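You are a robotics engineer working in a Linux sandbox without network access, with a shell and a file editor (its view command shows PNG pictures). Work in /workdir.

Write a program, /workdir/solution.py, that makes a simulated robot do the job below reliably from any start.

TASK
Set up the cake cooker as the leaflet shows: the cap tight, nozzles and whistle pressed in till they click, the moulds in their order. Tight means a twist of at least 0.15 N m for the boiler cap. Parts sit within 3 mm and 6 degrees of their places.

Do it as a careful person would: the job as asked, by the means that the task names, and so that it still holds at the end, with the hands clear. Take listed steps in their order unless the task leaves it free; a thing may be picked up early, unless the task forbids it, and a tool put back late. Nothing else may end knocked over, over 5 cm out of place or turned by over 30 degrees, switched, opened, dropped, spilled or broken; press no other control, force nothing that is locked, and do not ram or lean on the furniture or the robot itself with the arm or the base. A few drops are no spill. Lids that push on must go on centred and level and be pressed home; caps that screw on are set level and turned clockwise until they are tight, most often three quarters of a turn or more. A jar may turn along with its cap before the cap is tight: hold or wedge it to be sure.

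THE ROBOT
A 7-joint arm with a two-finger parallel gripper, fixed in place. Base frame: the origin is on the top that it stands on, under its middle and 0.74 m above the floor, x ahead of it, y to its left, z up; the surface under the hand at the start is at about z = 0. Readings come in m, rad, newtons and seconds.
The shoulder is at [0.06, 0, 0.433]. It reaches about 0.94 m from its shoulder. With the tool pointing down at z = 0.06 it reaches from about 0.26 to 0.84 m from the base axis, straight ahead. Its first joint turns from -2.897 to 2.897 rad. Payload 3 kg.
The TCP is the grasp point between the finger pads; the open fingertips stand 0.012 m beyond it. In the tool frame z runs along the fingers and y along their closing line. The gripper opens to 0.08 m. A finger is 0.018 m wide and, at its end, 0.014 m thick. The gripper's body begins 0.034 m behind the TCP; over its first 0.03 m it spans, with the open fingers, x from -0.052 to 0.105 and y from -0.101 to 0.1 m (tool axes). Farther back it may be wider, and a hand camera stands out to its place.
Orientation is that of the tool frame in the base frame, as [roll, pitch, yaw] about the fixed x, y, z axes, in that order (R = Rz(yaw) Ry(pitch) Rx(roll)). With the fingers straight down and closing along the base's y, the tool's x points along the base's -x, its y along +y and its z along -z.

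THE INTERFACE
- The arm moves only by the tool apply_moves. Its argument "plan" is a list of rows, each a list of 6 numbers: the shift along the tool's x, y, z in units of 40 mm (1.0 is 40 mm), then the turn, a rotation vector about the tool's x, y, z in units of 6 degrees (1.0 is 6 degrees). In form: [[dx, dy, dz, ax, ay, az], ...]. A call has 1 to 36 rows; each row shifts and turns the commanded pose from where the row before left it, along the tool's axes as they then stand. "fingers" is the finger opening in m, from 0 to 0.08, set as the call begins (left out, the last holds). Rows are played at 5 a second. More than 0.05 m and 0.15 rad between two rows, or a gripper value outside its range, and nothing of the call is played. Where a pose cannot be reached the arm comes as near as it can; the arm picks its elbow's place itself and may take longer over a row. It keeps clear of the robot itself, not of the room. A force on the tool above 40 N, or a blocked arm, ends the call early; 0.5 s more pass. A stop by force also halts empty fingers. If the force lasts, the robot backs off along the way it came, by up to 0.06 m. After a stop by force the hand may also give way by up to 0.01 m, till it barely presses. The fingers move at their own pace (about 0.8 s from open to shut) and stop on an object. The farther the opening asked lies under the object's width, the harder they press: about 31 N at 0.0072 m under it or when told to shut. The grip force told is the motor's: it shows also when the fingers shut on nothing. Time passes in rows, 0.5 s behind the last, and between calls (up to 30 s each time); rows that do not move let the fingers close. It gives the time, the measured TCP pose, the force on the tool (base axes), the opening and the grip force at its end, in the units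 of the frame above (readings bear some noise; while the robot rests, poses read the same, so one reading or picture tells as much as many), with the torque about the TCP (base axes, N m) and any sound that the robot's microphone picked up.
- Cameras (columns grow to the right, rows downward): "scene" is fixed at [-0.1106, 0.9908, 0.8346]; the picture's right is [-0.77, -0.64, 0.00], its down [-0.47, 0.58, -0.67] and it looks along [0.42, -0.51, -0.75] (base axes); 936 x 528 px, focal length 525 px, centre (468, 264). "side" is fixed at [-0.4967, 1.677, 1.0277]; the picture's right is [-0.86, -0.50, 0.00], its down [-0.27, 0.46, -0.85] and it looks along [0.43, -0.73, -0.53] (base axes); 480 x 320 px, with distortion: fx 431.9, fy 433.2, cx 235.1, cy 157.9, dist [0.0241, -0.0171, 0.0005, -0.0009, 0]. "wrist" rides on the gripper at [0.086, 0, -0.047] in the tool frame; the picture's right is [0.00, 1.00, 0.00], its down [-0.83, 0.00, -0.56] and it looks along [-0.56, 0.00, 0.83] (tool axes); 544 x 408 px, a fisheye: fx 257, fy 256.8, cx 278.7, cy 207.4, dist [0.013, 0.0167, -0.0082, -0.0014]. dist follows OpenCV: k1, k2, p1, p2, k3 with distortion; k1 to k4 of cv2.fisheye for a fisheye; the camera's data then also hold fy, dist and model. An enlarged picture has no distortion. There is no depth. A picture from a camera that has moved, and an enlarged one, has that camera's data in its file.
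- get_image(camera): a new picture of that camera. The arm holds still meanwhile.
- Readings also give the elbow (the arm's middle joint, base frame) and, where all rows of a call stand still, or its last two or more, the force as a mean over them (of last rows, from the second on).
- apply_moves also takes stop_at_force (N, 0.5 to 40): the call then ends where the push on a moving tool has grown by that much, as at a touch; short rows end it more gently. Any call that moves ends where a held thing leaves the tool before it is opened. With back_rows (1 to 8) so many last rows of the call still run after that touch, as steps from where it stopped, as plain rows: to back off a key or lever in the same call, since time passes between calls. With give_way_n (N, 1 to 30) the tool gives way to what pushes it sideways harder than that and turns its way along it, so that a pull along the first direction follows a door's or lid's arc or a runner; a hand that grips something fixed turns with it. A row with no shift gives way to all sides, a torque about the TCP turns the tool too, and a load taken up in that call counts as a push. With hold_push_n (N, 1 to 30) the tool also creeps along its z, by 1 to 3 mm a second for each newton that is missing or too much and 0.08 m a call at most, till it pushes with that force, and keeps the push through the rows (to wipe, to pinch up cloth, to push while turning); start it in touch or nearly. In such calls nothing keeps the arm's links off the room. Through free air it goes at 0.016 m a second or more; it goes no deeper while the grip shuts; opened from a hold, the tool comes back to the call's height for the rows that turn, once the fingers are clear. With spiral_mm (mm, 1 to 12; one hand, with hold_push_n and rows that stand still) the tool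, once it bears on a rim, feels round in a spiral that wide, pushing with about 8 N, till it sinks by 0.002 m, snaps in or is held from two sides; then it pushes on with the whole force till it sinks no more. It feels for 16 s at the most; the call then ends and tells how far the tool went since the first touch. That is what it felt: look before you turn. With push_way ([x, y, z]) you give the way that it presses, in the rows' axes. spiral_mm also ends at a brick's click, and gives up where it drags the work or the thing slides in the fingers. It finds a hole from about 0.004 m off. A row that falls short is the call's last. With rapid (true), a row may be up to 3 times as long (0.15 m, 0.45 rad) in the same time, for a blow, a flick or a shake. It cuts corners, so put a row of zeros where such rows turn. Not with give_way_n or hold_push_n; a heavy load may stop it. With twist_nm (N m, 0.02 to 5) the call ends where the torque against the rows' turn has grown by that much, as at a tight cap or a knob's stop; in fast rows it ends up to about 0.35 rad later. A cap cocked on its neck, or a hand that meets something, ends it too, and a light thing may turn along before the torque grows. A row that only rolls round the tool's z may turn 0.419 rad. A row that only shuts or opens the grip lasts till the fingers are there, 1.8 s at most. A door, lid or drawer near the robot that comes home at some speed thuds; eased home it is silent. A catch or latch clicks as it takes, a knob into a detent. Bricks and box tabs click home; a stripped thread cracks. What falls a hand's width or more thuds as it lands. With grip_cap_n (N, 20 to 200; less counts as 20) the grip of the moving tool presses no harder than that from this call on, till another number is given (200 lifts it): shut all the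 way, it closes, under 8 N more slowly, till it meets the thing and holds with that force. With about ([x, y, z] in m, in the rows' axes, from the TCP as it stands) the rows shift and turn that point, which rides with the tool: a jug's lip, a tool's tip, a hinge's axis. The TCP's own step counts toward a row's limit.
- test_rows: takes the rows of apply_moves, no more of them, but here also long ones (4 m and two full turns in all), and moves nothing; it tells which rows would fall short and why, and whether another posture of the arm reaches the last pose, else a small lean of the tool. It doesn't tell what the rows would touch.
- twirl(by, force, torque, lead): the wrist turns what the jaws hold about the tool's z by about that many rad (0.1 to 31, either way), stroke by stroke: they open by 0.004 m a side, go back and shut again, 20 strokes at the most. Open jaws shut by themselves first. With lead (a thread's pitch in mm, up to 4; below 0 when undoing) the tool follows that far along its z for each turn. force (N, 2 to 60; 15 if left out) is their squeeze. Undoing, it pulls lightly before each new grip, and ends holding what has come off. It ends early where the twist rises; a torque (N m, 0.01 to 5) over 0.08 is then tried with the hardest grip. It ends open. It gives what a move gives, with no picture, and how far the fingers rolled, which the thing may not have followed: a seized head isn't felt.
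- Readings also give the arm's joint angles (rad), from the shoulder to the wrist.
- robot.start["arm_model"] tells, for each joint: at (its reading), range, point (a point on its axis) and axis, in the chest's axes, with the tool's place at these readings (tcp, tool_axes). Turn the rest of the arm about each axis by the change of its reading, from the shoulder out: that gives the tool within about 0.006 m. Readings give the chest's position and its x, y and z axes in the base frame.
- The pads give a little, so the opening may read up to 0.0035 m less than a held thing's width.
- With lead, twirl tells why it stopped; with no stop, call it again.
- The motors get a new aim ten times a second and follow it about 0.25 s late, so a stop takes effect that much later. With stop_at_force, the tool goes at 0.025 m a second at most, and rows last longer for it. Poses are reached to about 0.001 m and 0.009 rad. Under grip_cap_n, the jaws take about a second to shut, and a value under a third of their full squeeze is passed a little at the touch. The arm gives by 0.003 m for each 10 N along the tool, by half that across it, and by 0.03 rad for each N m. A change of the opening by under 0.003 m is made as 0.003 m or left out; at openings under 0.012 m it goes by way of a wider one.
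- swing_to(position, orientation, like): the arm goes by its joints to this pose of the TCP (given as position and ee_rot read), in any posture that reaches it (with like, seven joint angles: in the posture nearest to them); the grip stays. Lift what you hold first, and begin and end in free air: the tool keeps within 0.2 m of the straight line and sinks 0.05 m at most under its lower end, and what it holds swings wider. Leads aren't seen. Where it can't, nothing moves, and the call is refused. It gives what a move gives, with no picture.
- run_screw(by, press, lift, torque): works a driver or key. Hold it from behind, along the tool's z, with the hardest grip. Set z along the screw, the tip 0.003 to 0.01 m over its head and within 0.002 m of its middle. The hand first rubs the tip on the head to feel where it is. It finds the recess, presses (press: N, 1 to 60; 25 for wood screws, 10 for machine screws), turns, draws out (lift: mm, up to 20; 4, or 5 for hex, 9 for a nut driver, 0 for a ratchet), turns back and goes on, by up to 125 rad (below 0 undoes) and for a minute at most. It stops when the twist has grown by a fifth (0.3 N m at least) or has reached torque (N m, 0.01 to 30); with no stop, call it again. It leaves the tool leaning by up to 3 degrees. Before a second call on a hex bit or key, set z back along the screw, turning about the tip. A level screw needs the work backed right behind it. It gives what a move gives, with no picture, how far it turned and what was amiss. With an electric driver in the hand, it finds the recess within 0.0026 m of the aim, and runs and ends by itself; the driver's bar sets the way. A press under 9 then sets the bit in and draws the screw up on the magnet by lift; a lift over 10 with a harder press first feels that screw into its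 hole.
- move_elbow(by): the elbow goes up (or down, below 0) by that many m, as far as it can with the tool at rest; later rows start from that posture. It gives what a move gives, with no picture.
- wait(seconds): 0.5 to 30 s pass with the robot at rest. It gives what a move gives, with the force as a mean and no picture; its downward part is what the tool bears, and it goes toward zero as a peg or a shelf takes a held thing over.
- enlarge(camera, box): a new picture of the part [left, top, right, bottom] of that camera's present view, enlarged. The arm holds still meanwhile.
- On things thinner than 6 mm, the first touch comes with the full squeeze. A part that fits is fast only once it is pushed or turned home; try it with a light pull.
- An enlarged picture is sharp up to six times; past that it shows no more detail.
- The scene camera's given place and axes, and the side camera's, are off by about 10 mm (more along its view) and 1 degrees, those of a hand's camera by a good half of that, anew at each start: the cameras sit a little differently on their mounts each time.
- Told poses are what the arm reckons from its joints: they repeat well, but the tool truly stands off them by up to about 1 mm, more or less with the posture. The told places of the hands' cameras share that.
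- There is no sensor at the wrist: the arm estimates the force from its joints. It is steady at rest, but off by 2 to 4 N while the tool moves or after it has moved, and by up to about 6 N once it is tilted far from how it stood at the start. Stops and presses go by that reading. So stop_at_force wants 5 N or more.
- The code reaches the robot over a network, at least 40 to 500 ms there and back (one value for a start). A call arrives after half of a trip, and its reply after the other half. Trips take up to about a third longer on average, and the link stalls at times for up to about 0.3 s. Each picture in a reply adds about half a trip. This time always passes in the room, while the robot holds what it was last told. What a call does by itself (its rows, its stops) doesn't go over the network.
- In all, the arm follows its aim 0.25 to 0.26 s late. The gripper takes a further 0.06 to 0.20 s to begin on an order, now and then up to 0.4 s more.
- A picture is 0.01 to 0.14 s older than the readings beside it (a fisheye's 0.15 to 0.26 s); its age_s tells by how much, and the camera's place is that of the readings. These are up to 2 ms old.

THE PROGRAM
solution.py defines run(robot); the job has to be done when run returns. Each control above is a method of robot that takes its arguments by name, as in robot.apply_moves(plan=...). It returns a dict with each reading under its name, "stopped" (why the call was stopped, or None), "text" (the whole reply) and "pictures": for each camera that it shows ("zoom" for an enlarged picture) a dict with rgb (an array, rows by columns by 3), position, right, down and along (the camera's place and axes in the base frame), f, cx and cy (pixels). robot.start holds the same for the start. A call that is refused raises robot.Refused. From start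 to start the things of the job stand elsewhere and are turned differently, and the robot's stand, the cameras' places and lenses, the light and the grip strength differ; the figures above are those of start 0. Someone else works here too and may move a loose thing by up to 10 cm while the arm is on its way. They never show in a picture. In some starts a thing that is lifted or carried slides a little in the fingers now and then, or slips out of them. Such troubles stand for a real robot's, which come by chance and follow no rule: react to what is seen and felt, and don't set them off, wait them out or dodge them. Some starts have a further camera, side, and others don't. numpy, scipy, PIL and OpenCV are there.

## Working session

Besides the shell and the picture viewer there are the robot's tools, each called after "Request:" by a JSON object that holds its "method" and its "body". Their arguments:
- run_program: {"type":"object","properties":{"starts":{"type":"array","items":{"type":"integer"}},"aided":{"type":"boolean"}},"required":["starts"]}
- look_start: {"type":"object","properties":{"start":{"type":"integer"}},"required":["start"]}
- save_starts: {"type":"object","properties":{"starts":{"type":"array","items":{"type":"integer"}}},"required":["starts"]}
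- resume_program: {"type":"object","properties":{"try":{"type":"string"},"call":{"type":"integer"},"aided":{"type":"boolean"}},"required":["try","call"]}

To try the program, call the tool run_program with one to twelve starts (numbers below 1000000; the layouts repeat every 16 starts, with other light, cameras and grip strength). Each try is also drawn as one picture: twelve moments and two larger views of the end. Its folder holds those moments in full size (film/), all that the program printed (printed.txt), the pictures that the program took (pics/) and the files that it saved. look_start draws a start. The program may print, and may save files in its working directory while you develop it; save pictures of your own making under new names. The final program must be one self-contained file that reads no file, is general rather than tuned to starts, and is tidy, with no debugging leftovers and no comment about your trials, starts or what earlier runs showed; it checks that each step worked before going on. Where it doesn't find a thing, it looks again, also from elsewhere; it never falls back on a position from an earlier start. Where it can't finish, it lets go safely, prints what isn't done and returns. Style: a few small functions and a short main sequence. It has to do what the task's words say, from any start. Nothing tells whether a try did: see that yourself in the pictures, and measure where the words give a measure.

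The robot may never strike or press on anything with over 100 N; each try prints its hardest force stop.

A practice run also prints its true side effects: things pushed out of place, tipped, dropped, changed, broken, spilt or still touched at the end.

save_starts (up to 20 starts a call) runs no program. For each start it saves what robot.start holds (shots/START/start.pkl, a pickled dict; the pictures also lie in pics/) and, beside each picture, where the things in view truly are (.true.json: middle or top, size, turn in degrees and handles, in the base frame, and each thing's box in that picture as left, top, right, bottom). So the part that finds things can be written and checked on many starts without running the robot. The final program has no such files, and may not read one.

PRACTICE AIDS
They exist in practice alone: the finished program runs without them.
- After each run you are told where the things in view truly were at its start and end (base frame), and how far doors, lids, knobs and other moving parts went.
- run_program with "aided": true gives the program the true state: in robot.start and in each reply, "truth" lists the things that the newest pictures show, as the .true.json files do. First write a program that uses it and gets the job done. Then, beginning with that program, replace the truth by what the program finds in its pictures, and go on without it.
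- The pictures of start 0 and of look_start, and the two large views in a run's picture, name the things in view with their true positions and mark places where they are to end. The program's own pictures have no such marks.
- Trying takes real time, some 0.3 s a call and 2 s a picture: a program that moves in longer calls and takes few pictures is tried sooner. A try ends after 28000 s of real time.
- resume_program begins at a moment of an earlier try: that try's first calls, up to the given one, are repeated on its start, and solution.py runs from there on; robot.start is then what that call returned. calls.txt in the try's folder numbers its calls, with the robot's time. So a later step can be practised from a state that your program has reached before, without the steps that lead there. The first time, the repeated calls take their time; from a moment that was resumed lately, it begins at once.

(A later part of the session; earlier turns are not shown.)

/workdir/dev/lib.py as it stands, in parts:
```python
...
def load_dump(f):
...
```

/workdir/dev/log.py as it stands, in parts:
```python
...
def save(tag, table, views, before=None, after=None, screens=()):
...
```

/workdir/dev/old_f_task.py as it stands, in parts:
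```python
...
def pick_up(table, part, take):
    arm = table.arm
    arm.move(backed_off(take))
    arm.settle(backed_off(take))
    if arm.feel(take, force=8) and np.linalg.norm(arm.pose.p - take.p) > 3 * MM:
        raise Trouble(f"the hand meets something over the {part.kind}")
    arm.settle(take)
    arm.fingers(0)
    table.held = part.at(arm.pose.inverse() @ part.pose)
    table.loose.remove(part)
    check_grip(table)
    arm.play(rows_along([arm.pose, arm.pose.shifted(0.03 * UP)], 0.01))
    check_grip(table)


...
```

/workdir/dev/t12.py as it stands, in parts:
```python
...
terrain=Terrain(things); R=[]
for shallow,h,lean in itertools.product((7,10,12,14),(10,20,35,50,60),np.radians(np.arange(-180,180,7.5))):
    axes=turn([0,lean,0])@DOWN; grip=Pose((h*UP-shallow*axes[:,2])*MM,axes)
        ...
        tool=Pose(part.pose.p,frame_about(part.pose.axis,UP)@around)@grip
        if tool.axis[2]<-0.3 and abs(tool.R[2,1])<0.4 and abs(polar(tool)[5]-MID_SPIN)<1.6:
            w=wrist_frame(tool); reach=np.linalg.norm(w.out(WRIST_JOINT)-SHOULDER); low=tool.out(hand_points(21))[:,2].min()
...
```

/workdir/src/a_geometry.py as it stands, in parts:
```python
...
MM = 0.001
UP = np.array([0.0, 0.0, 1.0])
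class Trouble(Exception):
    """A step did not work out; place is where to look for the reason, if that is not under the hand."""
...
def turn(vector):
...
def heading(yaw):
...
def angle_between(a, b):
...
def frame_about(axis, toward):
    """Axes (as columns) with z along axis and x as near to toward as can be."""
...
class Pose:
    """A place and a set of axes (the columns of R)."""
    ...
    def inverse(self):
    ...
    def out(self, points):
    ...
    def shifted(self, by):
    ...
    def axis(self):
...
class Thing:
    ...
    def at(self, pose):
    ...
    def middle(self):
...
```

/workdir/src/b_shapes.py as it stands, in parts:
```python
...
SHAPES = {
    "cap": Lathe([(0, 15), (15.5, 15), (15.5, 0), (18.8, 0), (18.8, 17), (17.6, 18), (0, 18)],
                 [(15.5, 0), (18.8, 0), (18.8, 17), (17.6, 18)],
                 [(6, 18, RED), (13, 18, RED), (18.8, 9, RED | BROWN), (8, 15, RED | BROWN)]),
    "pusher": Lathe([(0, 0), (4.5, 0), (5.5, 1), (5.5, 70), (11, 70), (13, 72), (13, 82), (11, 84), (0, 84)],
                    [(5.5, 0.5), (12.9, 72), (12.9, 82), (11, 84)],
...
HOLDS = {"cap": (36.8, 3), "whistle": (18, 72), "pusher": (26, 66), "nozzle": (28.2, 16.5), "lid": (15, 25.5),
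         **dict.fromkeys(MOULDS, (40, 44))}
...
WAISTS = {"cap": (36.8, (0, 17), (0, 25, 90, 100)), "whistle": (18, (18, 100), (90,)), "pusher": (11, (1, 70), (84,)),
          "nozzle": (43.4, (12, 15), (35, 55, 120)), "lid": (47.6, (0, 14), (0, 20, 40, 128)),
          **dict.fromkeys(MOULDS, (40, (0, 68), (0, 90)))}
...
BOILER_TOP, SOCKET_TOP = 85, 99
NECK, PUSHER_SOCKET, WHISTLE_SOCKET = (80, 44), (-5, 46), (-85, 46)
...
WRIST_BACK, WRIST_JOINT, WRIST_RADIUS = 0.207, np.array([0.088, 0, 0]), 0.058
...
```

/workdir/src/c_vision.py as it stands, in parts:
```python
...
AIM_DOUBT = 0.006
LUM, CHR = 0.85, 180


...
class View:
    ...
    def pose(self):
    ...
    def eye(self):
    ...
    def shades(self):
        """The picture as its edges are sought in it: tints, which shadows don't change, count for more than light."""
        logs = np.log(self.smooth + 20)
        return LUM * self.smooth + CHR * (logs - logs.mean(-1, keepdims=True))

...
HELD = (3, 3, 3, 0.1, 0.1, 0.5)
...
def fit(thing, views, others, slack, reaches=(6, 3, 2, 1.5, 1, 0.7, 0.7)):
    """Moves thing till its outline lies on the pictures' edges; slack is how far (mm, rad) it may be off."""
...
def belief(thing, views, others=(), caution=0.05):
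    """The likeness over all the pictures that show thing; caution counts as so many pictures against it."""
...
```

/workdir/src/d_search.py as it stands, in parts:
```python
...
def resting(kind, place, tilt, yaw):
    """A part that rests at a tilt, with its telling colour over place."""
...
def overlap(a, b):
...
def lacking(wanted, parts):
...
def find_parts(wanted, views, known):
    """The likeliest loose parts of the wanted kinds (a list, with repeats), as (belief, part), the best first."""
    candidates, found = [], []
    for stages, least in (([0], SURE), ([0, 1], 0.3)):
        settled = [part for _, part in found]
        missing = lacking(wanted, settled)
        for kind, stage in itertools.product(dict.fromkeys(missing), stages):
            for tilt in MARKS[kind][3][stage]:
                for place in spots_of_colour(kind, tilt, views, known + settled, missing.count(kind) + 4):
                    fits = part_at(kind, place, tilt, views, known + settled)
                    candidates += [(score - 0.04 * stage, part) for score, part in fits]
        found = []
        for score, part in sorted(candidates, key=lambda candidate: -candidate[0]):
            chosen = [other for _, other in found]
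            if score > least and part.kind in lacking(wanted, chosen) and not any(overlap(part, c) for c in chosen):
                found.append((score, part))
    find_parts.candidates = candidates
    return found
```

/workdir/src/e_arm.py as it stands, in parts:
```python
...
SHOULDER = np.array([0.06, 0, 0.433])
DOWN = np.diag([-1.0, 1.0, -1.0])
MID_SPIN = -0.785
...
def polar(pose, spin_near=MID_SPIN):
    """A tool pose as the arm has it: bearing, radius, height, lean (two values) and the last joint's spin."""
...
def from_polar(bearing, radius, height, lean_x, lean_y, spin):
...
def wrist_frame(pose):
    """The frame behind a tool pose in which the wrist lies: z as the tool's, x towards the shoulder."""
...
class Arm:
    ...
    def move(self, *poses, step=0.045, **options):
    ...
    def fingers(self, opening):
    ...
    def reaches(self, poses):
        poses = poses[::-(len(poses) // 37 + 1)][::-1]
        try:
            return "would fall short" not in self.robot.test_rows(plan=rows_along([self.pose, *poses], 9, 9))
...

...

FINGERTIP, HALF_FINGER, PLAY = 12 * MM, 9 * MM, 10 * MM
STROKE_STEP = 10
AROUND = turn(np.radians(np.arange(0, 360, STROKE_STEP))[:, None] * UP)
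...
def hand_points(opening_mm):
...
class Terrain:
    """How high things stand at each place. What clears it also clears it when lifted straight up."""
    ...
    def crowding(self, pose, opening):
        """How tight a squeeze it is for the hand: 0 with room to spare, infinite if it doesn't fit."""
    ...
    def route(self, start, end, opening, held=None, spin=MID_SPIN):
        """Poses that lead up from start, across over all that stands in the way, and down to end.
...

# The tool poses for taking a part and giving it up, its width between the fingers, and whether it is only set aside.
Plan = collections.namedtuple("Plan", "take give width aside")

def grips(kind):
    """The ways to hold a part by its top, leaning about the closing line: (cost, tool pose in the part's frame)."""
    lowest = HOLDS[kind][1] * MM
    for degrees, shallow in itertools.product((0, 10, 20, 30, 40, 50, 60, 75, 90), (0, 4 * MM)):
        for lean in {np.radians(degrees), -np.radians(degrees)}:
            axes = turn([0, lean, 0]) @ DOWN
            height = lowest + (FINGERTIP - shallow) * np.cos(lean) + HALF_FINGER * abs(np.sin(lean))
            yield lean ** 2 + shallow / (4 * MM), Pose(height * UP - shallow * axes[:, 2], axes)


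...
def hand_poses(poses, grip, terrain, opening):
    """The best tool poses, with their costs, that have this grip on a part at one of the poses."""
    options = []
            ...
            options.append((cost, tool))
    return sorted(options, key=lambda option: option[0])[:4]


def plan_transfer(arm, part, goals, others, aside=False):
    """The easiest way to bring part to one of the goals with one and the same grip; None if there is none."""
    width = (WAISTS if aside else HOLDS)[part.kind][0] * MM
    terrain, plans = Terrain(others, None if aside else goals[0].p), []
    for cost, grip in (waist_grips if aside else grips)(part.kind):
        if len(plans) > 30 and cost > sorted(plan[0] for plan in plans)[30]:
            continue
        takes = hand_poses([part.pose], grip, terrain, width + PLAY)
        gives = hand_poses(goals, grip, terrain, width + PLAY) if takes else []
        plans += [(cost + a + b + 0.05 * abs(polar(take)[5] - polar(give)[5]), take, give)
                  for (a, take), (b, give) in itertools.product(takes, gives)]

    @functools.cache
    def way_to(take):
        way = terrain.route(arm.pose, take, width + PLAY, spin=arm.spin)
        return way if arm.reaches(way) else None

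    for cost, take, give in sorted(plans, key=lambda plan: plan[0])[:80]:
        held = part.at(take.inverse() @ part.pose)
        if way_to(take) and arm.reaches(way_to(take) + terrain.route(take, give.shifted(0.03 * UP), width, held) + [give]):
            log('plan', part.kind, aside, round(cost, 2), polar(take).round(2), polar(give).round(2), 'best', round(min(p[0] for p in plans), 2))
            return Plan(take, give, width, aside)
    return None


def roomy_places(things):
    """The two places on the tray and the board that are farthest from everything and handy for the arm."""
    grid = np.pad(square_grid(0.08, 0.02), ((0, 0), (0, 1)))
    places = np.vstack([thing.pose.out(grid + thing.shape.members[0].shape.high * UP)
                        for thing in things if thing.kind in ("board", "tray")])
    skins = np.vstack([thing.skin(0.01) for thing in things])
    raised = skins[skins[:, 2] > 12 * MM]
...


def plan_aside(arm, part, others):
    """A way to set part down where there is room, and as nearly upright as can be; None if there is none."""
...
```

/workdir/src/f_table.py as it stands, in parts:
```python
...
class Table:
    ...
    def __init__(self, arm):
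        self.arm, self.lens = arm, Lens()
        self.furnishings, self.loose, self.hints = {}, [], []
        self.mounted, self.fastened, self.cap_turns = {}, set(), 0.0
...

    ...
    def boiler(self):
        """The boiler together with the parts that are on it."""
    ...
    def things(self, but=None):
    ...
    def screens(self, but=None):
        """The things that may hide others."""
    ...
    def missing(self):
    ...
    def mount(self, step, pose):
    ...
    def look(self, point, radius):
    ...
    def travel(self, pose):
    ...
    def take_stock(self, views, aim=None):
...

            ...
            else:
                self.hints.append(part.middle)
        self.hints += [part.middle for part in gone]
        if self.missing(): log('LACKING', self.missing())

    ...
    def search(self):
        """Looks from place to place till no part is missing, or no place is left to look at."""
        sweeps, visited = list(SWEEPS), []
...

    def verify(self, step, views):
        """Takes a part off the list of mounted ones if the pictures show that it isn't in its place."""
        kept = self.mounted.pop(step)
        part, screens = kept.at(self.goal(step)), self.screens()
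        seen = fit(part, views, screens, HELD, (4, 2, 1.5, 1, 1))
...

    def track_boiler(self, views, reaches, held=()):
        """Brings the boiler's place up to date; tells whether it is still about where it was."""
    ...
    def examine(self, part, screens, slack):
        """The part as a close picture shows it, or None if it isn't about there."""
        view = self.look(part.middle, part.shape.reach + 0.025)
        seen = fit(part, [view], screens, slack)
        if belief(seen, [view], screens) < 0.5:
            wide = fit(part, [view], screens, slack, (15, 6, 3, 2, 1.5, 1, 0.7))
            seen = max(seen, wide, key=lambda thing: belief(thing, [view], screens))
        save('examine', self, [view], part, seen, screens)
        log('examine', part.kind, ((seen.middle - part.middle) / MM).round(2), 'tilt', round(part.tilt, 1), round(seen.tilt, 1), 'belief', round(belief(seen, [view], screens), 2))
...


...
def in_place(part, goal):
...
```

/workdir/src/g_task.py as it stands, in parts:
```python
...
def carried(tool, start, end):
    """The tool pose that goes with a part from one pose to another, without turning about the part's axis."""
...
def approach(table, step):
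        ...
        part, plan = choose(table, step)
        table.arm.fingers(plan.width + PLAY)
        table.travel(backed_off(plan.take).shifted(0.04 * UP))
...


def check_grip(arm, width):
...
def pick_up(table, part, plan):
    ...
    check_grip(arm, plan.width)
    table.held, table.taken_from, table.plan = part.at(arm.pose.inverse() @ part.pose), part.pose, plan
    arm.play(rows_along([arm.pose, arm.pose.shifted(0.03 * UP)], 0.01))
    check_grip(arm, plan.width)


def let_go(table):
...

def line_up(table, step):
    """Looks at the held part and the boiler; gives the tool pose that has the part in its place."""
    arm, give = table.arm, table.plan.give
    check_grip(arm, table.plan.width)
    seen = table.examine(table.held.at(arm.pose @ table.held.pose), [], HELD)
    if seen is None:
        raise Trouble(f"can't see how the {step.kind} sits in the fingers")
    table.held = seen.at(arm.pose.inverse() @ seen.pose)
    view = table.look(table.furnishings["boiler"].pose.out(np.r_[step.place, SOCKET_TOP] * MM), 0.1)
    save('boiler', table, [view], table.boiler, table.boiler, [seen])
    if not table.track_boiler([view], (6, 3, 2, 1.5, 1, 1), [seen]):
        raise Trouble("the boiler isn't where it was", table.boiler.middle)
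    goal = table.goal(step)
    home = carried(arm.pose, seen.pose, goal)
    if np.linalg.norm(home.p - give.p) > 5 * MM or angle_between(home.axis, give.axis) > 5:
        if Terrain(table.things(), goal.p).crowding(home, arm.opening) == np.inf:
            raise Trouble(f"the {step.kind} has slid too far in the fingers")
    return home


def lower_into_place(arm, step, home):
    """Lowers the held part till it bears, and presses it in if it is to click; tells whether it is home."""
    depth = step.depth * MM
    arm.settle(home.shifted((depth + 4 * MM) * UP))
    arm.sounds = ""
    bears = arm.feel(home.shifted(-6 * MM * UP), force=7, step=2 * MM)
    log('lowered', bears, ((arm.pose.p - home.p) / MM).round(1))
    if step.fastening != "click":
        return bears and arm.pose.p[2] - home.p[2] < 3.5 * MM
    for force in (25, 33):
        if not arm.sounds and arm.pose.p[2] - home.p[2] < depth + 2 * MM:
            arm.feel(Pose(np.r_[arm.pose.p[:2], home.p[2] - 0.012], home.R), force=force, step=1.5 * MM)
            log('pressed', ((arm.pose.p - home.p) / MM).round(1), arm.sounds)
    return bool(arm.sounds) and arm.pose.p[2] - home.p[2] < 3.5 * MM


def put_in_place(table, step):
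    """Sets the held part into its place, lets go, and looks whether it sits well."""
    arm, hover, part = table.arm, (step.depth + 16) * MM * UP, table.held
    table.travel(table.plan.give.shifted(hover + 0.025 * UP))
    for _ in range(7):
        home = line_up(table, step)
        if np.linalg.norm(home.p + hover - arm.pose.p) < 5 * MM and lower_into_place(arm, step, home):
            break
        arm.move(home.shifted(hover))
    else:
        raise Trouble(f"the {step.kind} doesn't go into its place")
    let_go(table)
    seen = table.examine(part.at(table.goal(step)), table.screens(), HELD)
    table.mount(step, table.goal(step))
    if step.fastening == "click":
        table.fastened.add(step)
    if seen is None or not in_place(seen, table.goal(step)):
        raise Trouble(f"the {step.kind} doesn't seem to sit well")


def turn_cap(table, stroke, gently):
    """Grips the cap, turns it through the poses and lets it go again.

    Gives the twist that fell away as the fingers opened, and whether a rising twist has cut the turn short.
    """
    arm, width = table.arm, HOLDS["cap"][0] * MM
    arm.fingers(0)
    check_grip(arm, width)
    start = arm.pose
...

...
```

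```bash
cd /workdir && sed -i 's/abs(tool.R\[2,1\])<0.4/abs(tool.R[2,1])<0.01/; s/product((7,10,12,14)/product((7,8.5,10,11)/' dev/t12.py && python3 dev/t12.py | tail -14; grep -B1 -A8 "plan pusher" runs/017_start71/log.txt | head -12 | cut -c1-330
```

```text
[[  0.722  11.     20.    112.5     2.32    2.      0.      1.033   0.813   0.017  -0.419  -0.267  -2.138]
 [  0.724  11.     35.    120.      2.962   0.8     0.      1.019   0.82    0.018  -0.525  -0.345  -2.152]
 [  0.725  10.     35.    120.      2.153   0.8     0.      1.019   0.821   0.017  -0.525  -0.345  -2.153]
 [  0.728  11.     50.    127.5     3.709   3.588   0.      1.005   0.828   0.019  -0.629  -0.426  -2.166]
 [  0.728  11.     20.    105.      3.334   0.3     0.      1.032   0.813   0.018  -0.309  -0.197  -2.14 ]
 [  0.728  11.     35.    112.5     3.888   0.      0.      1.018   0.821   0.019  -0.415  -0.274  -2.154]
 [  0.729  10.     20.    105.      2.401   0.3     0.      1.032   0.814   0.017  -0.309  -0.198  -2.14 ]
 [  0.729  10.     35.    112.5     3.009   0.      0.      1.018   0.821   0.018  -0.415  -0.274  -2.154]
 [  0.73    8.5    35.    112.5     1.691   0.      0.      1.017   0.822   0.017  -0.415  -0.274  -2.155]
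 [  0.73   11.     50.    120.      4.53    0.      0.      1.004   0.828   0.02   -0.52   -0.353  -2.167]
 [  0.731  10.     50.    120.      3.721   0.      0.      1.004   0.829   0.019  -0.52   -0.353  -2.168]
 [  0.732   8.5    50.    120.      2.508   0.3     0.      1.003   0.829   0.018  -0.519  -0.354  -2.169]
 [  0.732  11.     60.    127.5     4.754   1.251   0.      0.995   0.833   0.02   -0.624  -0.432  -2.176]
 [  0.733  10.     60.    127.5     4.028   2.5     0.      0.995   0.834   0.019  -0.624  -0.432  -2.177]]
   STEP pusher t 423.8 cpu 22
   plan pusher True 6.0 [ 1.02  0.82  0.02 -0.49 -0.33 -2.17] [1.02 0.61 0.03 0.53 0.33 1.02] best 6.0
      . t=426.2 n=3 {'fingers': 0.020999999999999998} p=[0.3147, 0.395, 0.2315] F=[1.8, -1.3, 0.6] T=[0.37, 0.19, -0.06] w=0.0212 q=[1.6, 0.1, -0.6, 2.6, 0.3, 0.3, -0.3] 
      . t=431.1 n=21  p=[0.4841, 0.6957, 0.2199] F=[-1.5, -1.2, 0.2] T=[0.29, -0.28, 0.18] w=0.0212 q=[1.3, 1.0, -0.3, 1.2, -0.3, 0.7, -1.8] 
      . t=432.7 n=5  p=[0.4843, 0.6961, 0.0825] F=[1.0, 0.1, 0.4] T=[0.01, 0.02, 0.1] w=0.0212 q=[1.3, 1.4, -0.3, 0.9, -0.4, 0.7, -1.7] 
   dump 15 examine
   examine pusher [ 0.67  3.46 -0.41] tilt 86.3 84.6 belief 0.73
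      . t=433.9 n=2  p=[0.4851, 0.7, 0.0418] F=[0.2, -0.9, 0.3] T=[-0.01, -0.18, 0.27] w=0.0212 q=[1.2, 1.6, -0.3, 0.6, -0.4, 0.8, -1.7] 
      . t=435.1 n=3  p=[0.4852, 0.7002, 0.042] F=[0.2, -0.9, 0.5] T=[0.0, -0.17, 0.28] w=0.0212 q=[1.2, 1.6, -0.3, 0.6, -0.4, 0.8, -1.7] 
      . t=436.5 n=6 {'stop_at_force': 8} p=[0.4847, 0.6993, 0.0307] F=[0.2, -1.1, 0.6] T=[0.2, 0.23, 0.41] w=0.0212 q=[1.2, 1.6, -0.3, 0.5, -0.3, 0.8, -1.7] {'out of reach, approached as far as the arm can': 'row 4 (row 4: the arm is stretched; short by 0.005 m and 0.0 rad)'}
```

```bash
cd /workdir && cat > dev/t12.py <<'E'
exec(open('/workdir/dev/data.py').read())
np.set_printoptions(suppress=True,linewidth=200,precision=3)
d=load_dump('/workdir/runs/018_start87/d015_stock.pkl'); things=d['things']
part=resting('pusher',np.array([0.503+0.035,0.7,0]),84,0.03)
terrain=Terrain(things)
for skew in (20,30,40):
  R=[]; op=11/np.cos(np.radians(skew))+18*np.tan(np.radians(skew))+10
  for sk,shallow,h,lean in itertools.product((-skew,skew),(7,10),(20,35,50),np.radians(np.arange(-180,180,7.5))):
    axes=turn([np.radians(sk),0,0])@turn([0,lean,0])@DOWN; grip=Pose((h*UP-shallow*axes[:,2])*MM,axes)
    for around in AROUND:
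        tool=Pose(part.pose.p,frame_about(part.pose.axis,UP)@around)@grip
        if tool.axis[2]<-0.3 and abs(tool.R[2,1])<0.4 and abs(polar(tool)[5]-MID_SPIN)<1.6:
            w=wrist_frame(tool); reach=np.linalg.norm(w.out(WRIST_JOINT)-SHOULDER); low=tool.out(hand_points(round(op)))[:,2].min()
            if low>-0.001: R.append((reach,sk,shallow,h,np.degrees(lean),low/MM,terrain.crowding(tool,op*MM),abs(tool.R[2,1]),*polar(tool)))
  R=np.array(sorted(R)); print(op); print(R[np.isfinite(R[:,6])][:5])
E
python3 dev/t12.py
```

```text
28.257419714026675
[[   0.714  -20.      10.      50.    -105.       1.627    5.       0.127    0.999    0.828    0.02    -0.14    -0.416    0.628]
 [   0.724  -20.      10.      50.     -97.5      2.631    0.       0.127    0.999    0.829    0.02    -0.063   -0.31     0.619]
 [   0.724  -20.      10.      35.    -105.       3.019    2.       0.036    1.016    0.821    0.018   -0.242   -0.269    0.632]
 [   0.731  -20.      10.      35.     -90.       2.144    0.       0.127    1.013    0.822    0.019    0.011   -0.203    0.624]
 [   0.731  -20.      10.      20.     -97.5      2.501    5.       0.036    1.03     0.814    0.017   -0.167   -0.161    0.649]]
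33.09401076758503
[[   0.709  -30.      10.      35.    -112.5      1.521    2.       0.052    1.016    0.82     0.018   -0.26    -0.411    0.452]
 [   0.711  -30.      10.      50.    -105.       2.042    0.8      0.097    0.999    0.828    0.02    -0.1     -0.439    0.449]
 [   0.715  -30.      10.      50.    -112.5      3.089    0.8      0.052    1.001    0.828    0.019   -0.254   -0.415    0.437]
 [   0.72   -30.      10.      35.    -105.       2.489    0.3      0.052    1.015    0.821    0.018   -0.203   -0.293    0.455]
 [   0.723  -30.      10.      50.     -97.5      3.037    0.       0.097    0.998    0.829    0.02    -0.042   -0.321    0.442]]
39.46327354384611
[[   0.71   -40.      10.      50.    -105.       2.712    0.8      0.065    0.998    0.828    0.02    -0.056   -0.455    0.27 ]
 [   0.712  -40.      10.      50.    -112.5      2.511    0.8      0.067    1.       0.828    0.02    -0.188   -0.439    0.258]
 [   0.714  -40.      10.      35.     -97.5      2.133    0.8      0.065    1.013    0.821    0.019   -0.026   -0.329    0.28 ]
 [   0.718  -40.      10.      35.    -105.       1.918    0.8      0.067    1.015    0.821    0.018   -0.16    -0.31     0.278]
 [   0.722  -40.      10.      50.     -97.5      3.7      0.       0.065    0.998    0.829    0.02    -0.021   -0.329    0.265]]
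```

```bash
cd /workdir && sed -i 's/(7,10),(20,35,50)/(10,12.5),(20,35,50)/; s/for skew in (20,30,40)/for skew in (25,35)/' dev/t12.py && python3 dev/t12.py
```

```text
30.530694955377385
[[   0.704  -25.      12.5     35.    -105.       2.459    0.3      0.112    1.015    0.819    0.02    -0.127   -0.426    0.554]
 [   0.709  -25.      12.5     35.    -112.5      3.986    0.8      0.044    1.017    0.819    0.02    -0.291   -0.394    0.542]
 [   0.711  -25.      12.5     50.    -105.       4.027    0.3      0.112    1.       0.827    0.022   -0.121   -0.428    0.539]
 [   0.711  -25.      10.      35.    -112.5      1.78     2.       0.044    1.016    0.82     0.018   -0.29    -0.394    0.541]
 [   0.712  -25.      10.      50.    -105.       1.77     0.8      0.112    0.999    0.828    0.02    -0.121   -0.428    0.539]]
36.032256164150795
[[   0.701  -35.      12.5     35.    -105.       3.015    5.       0.082    1.014    0.818    0.02    -0.085   -0.447    0.375]
 [   0.705  -35.      12.5     35.    -112.5      3.448    5.       0.06     1.016    0.819    0.02    -0.228   -0.425    0.363]
 [   0.708  -35.      12.5     50.    -105.       4.583    0.8      0.082    0.999    0.827    0.022   -0.078   -0.448    0.36 ]
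 [   0.71   -35.      10.      50.    -105.       2.337    0.8      0.082    0.999    0.828    0.02    -0.078   -0.448    0.36 ]
 [   0.712  -35.      12.5     50.    -112.5      5.016    0.8      0.06     1.001    0.827    0.022   -0.222   -0.428    0.348]]
```

```bash
cd /workdir && python3 - <<'E'
def sub(f,a,b):
    s=open(f).read(); assert s.count(a)>=1,(f,a); open(f,'w').write(s.replace(a,b)) 
def between(f,a,b,new):
    s=open(f).read(); i=s.index(a); j=s.index(b,i) if b else len(s); open(f,'w').write(s[:i]+new+s[j:])
f='src/c_vision.py'
sub(f,"LUM, CHR = 0.85, 180\n",""); sub(f,"LUM * self.smooth + CHR *","0.85 * self.smooth + 180 *")
f='src/e_arm.py'
sub(f,"FINGERTIP, HALF_FINGER, PLAY = 12 * MM, 9 * MM, 10 * MM","FINGERTIP, HALF_FINGER, PLAY, WIDEST = 12 * MM, 9 * MM, 10 * MM, 80 * MM")
sub(f,'''# The tool poses for taking a part and giving it up, its width between the fingers, and whether it is only set aside.
Plan = collections.namedtuple("Plan", "take give width aside")''','''# The tool poses for taking a part and giving it up, the fingers' opening before and in the grip,
# and whether the part is only set aside.
Plan = collections.namedtuple("Plan", "take give opening width aside")''')
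sub(f,'''    """The ways to hold a part by its top, leaning about the closing line: (cost, tool pose in the part's frame)."""''',
'''    """The ways to hold a part by its top, leaning about the closing line: (cost, tool pose in the part's frame).

    A lean that lowers the camera costs more, as it spoils the view of the part's place.
    """''')
sub(f,"yield lean ** 2 + shallow / (4 * MM), Pose","yield lean ** 2 * (1 if lean > 0 else 3) + shallow / (4 * MM), Pose")
sub(f,'''    """The best tool poses, with their costs, that have this grip on a part at one of the poses."""''','''    """The tool poses that have this grip on a part at one of the poses, as (cost, pose), the best first."""''')
sub(f,"    return sorted(options, key=lambda option: option[0])[:4]\n",'''    return sorted(options, key=lambda option: option[0])


def leeway(pose):
    """Poses about pose that the arm has to reach as well, to have room for corrections."""
    return [Pose(pose.p, pose.R @ turn(spin * UP)) for spin in (0.15, -0.15, 0)]
''')
between(f,'def plan_transfer','def roomy_places','''def plan_transfer(arm, part, goals, others, aside=False):
    """The easiest way to bring part to one of the goals with one and the same grip; None if there is none.

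    For a part that is to be set aside, the hand may open wide and stop short, so that one finger draws it in.
    """
    width = (WAISTS if aside else HOLDS)[part.kind][0] * MM
    terrain, plans = Terrain(others, None if aside else goals[0].p), []
    shortfalls = np.array([0, -1, 1] if aside else [0]) * (WIDEST - width - PLAY) / 2
    for (cost, grip), short in itertools.product((waist_grips if aside else grips)(part.kind), shortfalls):
        cost, opening = cost + 2 * bool(short), width + PLAY + 2 * abs(short)
        takes = hand_poses([part.pose], grip.shifted([0, short, 0]), terrain, opening)[:4]
        if takes and (len(plans) < 80 or cost + takes[0][0] < plans[79][0]):
            gives = hand_poses(goals, grip, terrain, width + PLAY)[:4]
            plans += [(cost + a + b + 0.05 * abs(polar(take)[5] - polar(give)[5]), Plan(take, give, opening, width, aside))
                      for (a, take), (b, give) in itertools.product(takes, gives)]
            plans.sort(key=lambda option: option[0])

    @functools.cache
    def way_to(take, opening):
        way = terrain.route(arm.pose, take, opening, spin=arm.spin) + leeway(take)
        return way if arm.reaches(way) else None

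    for cost, plan in plans[:80]:
        way, held = way_to(plan.take, plan.opening), part.at(plan.take.inverse() @ part.pose)
        if way and arm.reaches(way + terrain.route(plan.take, plan.give.shifted(0.03 * UP), width, held) + leeway(plan.give)):
            log('plan', part.kind, aside, round(cost, 2), polar(plan.take).round(2), polar(plan.give).round(2), round(plan.opening, 3), 'best', round(plans[0][0], 2))
            return plan
    return None


''')
sub(f,'''        poses = poses[::-(len(poses) // 37 + 1)][::-1]
''','''        poses = poses[:-4:len(poses) // 32 + 1] + poses[-4:]
''')
f='src/g_task.py'
sub(f,"table.arm.fingers(plan.width + PLAY)","table.arm.fingers(plan.opening)")
sub(f,'''    table.held, table.taken_from, table.plan = part.at(arm.pose.inverse() @ part.pose), part.pose, plan
''','''    held = part.at(arm.pose.inverse() @ part.pose)
    table.held = held.at(held.pose.shifted([0, -held.middle[1], 0]))
    table.taken_from, table.plan = arm.pose @ table.held.pose, plan
''')
between(f,'def line_up','def lower_into_place','''def line_up(table, step):
    """Looks at the held part and the boiler; gives the tool pose that has the part in its place."""
    arm = table.arm
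    check_grip(arm, table.plan.width)
    seen = table.examine(table.held.at(arm.pose @ table.held.pose), [], HELD)
    if seen is None:
        raise Trouble(f"can't see how the {step.kind} sits in the fingers")
    table.held = seen.at(arm.pose.inverse() @ seen.pose)
    view = table.look(table.furnishings["boiler"].pose.out(np.r_[step.place, SOCKET_TOP] * MM), 0.1)
    save('boiler', table, [view], table.boiler, table.boiler, [seen])
    if not table.track_boiler([view], (6, 3, 2, 1.5, 1, 1), [seen]):
        raise Trouble("the boiler isn't where it was", table.boiler.middle)
    return carried(arm.pose, seen.pose, table.goal(step))


def can_place(table, step, home):
    """Whether the hand has room and reach to set its part down at this tool pose."""
    give, terrain = table.plan.give, Terrain(table.things(), table.goal(step).p)
    as_planned = np.linalg.norm(home.p - give.p) < 5 * MM and angle_between(home.axis, give.axis) < 5
    return ((as_planned or terrain.crowding(home, table.arm.opening + PLAY) < np.inf)
            and table.arm.reaches([home.shifted(0.03 * UP), home]))


def other_side(table, step):
    """Another tool pose from which the part, held as it now is, goes into its place."""
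    goal, arm = table.goal(step), table.arm
    for _, give in hand_poses([goal], table.held.pose.inverse(), Terrain(table.things(), goal.p), arm.opening + PLAY):
        if arm.reaches(table.way_to(give.shifted(0.05 * UP)) + leeway(give)):
            log('other side', polar(give).round(2))
            return give
    raise Trouble(f"the {step.kind} has slid too far in the fingers")


''')
between(f,'def put_in_place','def turn_cap','''def put_in_place(table, step):
    """Sets the held part into its place, lets go, and looks whether it sits well."""
    arm, hover, part = table.arm, (step.depth + 16) * MM * UP, table.held
    nudges = itertools.chain([0 * UP], itertools.cycle(1.5 * MM * heading(np.radians([0, 180, 90, 270]))))
    table.travel(table.plan.give.shifted(hover + 0.025 * UP))
    for _ in range(9):
        home = line_up(table, step)
        if not can_place(table, step, home):
            table.plan = table.plan._replace(give=other_side(table, step))
            table.travel(table.plan.give.shifted(hover + 0.025 * UP))
        elif np.linalg.norm(home.p + hover - arm.pose.p) > 5 * MM:
            arm.move(home.shifted(hover))
        elif lower_into_place(arm, step, home.shifted(next(nudges))):
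            break
        else:
            arm.move(home.shifted(hover))
    else:
        raise Trouble(f"the {step.kind} doesn't go into its place")
    let_go(table)
    seen = table.examine(part.at(table.goal(step)), table.screens(), HELD)
    table.mount(step, table.goal(step))
    if step.fastening == "click":
        table.fastened.add(step)
    if seen is None or not in_place(seen, table.goal(step)):
        raise Trouble(f"the {step.kind} doesn't seem to sit well")


''')
f='src/f_table.py'
sub(f,'''        seen = fit(part, [view], screens, slack)
        if belief(seen, [view], screens) < 0.5:
            wide = fit(part, [view], screens, slack, (15, 6, 3, 2, 1.5, 1, 0.7))
            seen = max(seen, wide, key=lambda thing: belief(thing, [view], screens))
''','''        fits = [fit(part, [view], screens, slack, (15, 6, 3, 2, 1.5, 1, 0.7, 0.7)[first:]) for first in (3, 1, 0)]
        seen = max(fits, key=lambda thing: belief(thing, [view], screens))
''')
sub(f,"self.furnishings, self.loose, self.hints = {}, [], []","self.furnishings, self.loose, self.hints, self.guesses = {}, [], [], []")
sub(f,'''                self.hints.append(part.middle)
''','''                self.hints.append(part.middle)
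                self.guesses.append((score, part))
''')
sub(f,'''        """Looks from place to place till no part is missing, or no place is left to look at."""''','''        """Looks from place to place till no part is missing; with no place left, falls back on its best guesses."""''')
sub(f,'''            else:
                return

    def verify''','''            else:
                break
        for score, part in sorted(self.guesses, key=lambda guess: -guess[0]):
            if score > 0.38 and part.kind in self.missing() and not any(overlap(part, other) for other in self.loose):
                self.loose.append(part)
        self.guesses = []

    def verify''')
f='src/d_search.py'
sub(f,'''            chosen = [other for _, other in found]
            if score > least and part.kind in lacking(wanted, chosen) and not any(overlap(part, c) for c in chosen):
                found.append((score, part))''','''            chosen = [other for _, other in found]
            if score > least and part.kind in lacking(wanted, chosen):
                if not any(overlap(part, other) for other in chosen + known if other.kind in SHAPES):
                    found.append((score, part))''')
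E
sed -i 's/^LUM,CHR=.*/LUM=CHR=0/' dev/t9.py dev/t10.py
cat > dev/t12.py <<'E'
exec(open('/workdir/dev/data.py').read())
np.set_printoptions(suppress=True,linewidth=200,precision=3)
log=print
class A:
    pose=from_polar(0.7,0.5,0.3,0,0,-0.8); spin=-0.8
    def reaches(s,p): return True
d=load_dump('/workdir/runs/018_start87/d015_stock.pkl'); things=d['things']
for y in (0.7,0.64):
    part=resting('pusher',np.array([0.503+0.035,y,0]),84,0.03); t0=time.time()
    goal=Pose([t for t in things if t.kind=='boiler'][0].pose.out(np.r_[PUSHER_SOCKET,85]*MM),np.eye(3))
    print(plan_transfer(A(),part,[goal],things) is not None); p=plan_aside(A(),part,things); print(time.time()-t0)
    print(np.linalg.norm(wrist_frame(p.take).out(WRIST_JOINT)-SHOULDER),p.take.out(hand_points(round(p.opening/MM)))[:,2].min(),(part.pose.inverse()@p.take).p)
    moved=part.at(p.give@p.take.inverse()@part.pose); print(moved.middle,moved.pose.axis); plan_transfer(A(),moved,[goal],things)
E
OMP_NUM_THREADS=1 python3 dev/t12.py
```

```text
False
plan pusher True 7.19 [ 1.    0.8   0.02 -0.41 -0.28 -2.17] [ 1.13  0.63  0.03 -0.21  0.45 -0.44] 0.08 best 7.19
4.20261025428772
0.7048962267244249 0.003061427838553102 [-0.009 -0.029  0.032]
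[0.359 0.555 0.022] [-0.    -0.995  0.105]
False
plan pusher True 3.04 [ 0.97  0.77  0.02 -0.19 -0.14  0.94] [ 1.25  0.65  0.03 -0.22 -0.07  1.25] 0.021 best 3.04
7.738110065460205
0.6959945084149634 0.002150633029521988 [-0.007  0.     0.035]
[0.274 0.62  0.022] [ 0.995 -0.     0.105]
plan pusher False 3.65 [ 1.18  0.67  0.03  0.39  0.16 -1.96] [0.89 0.4  0.16 0.88 0.56 1.01] 0.036 best 3.65
```

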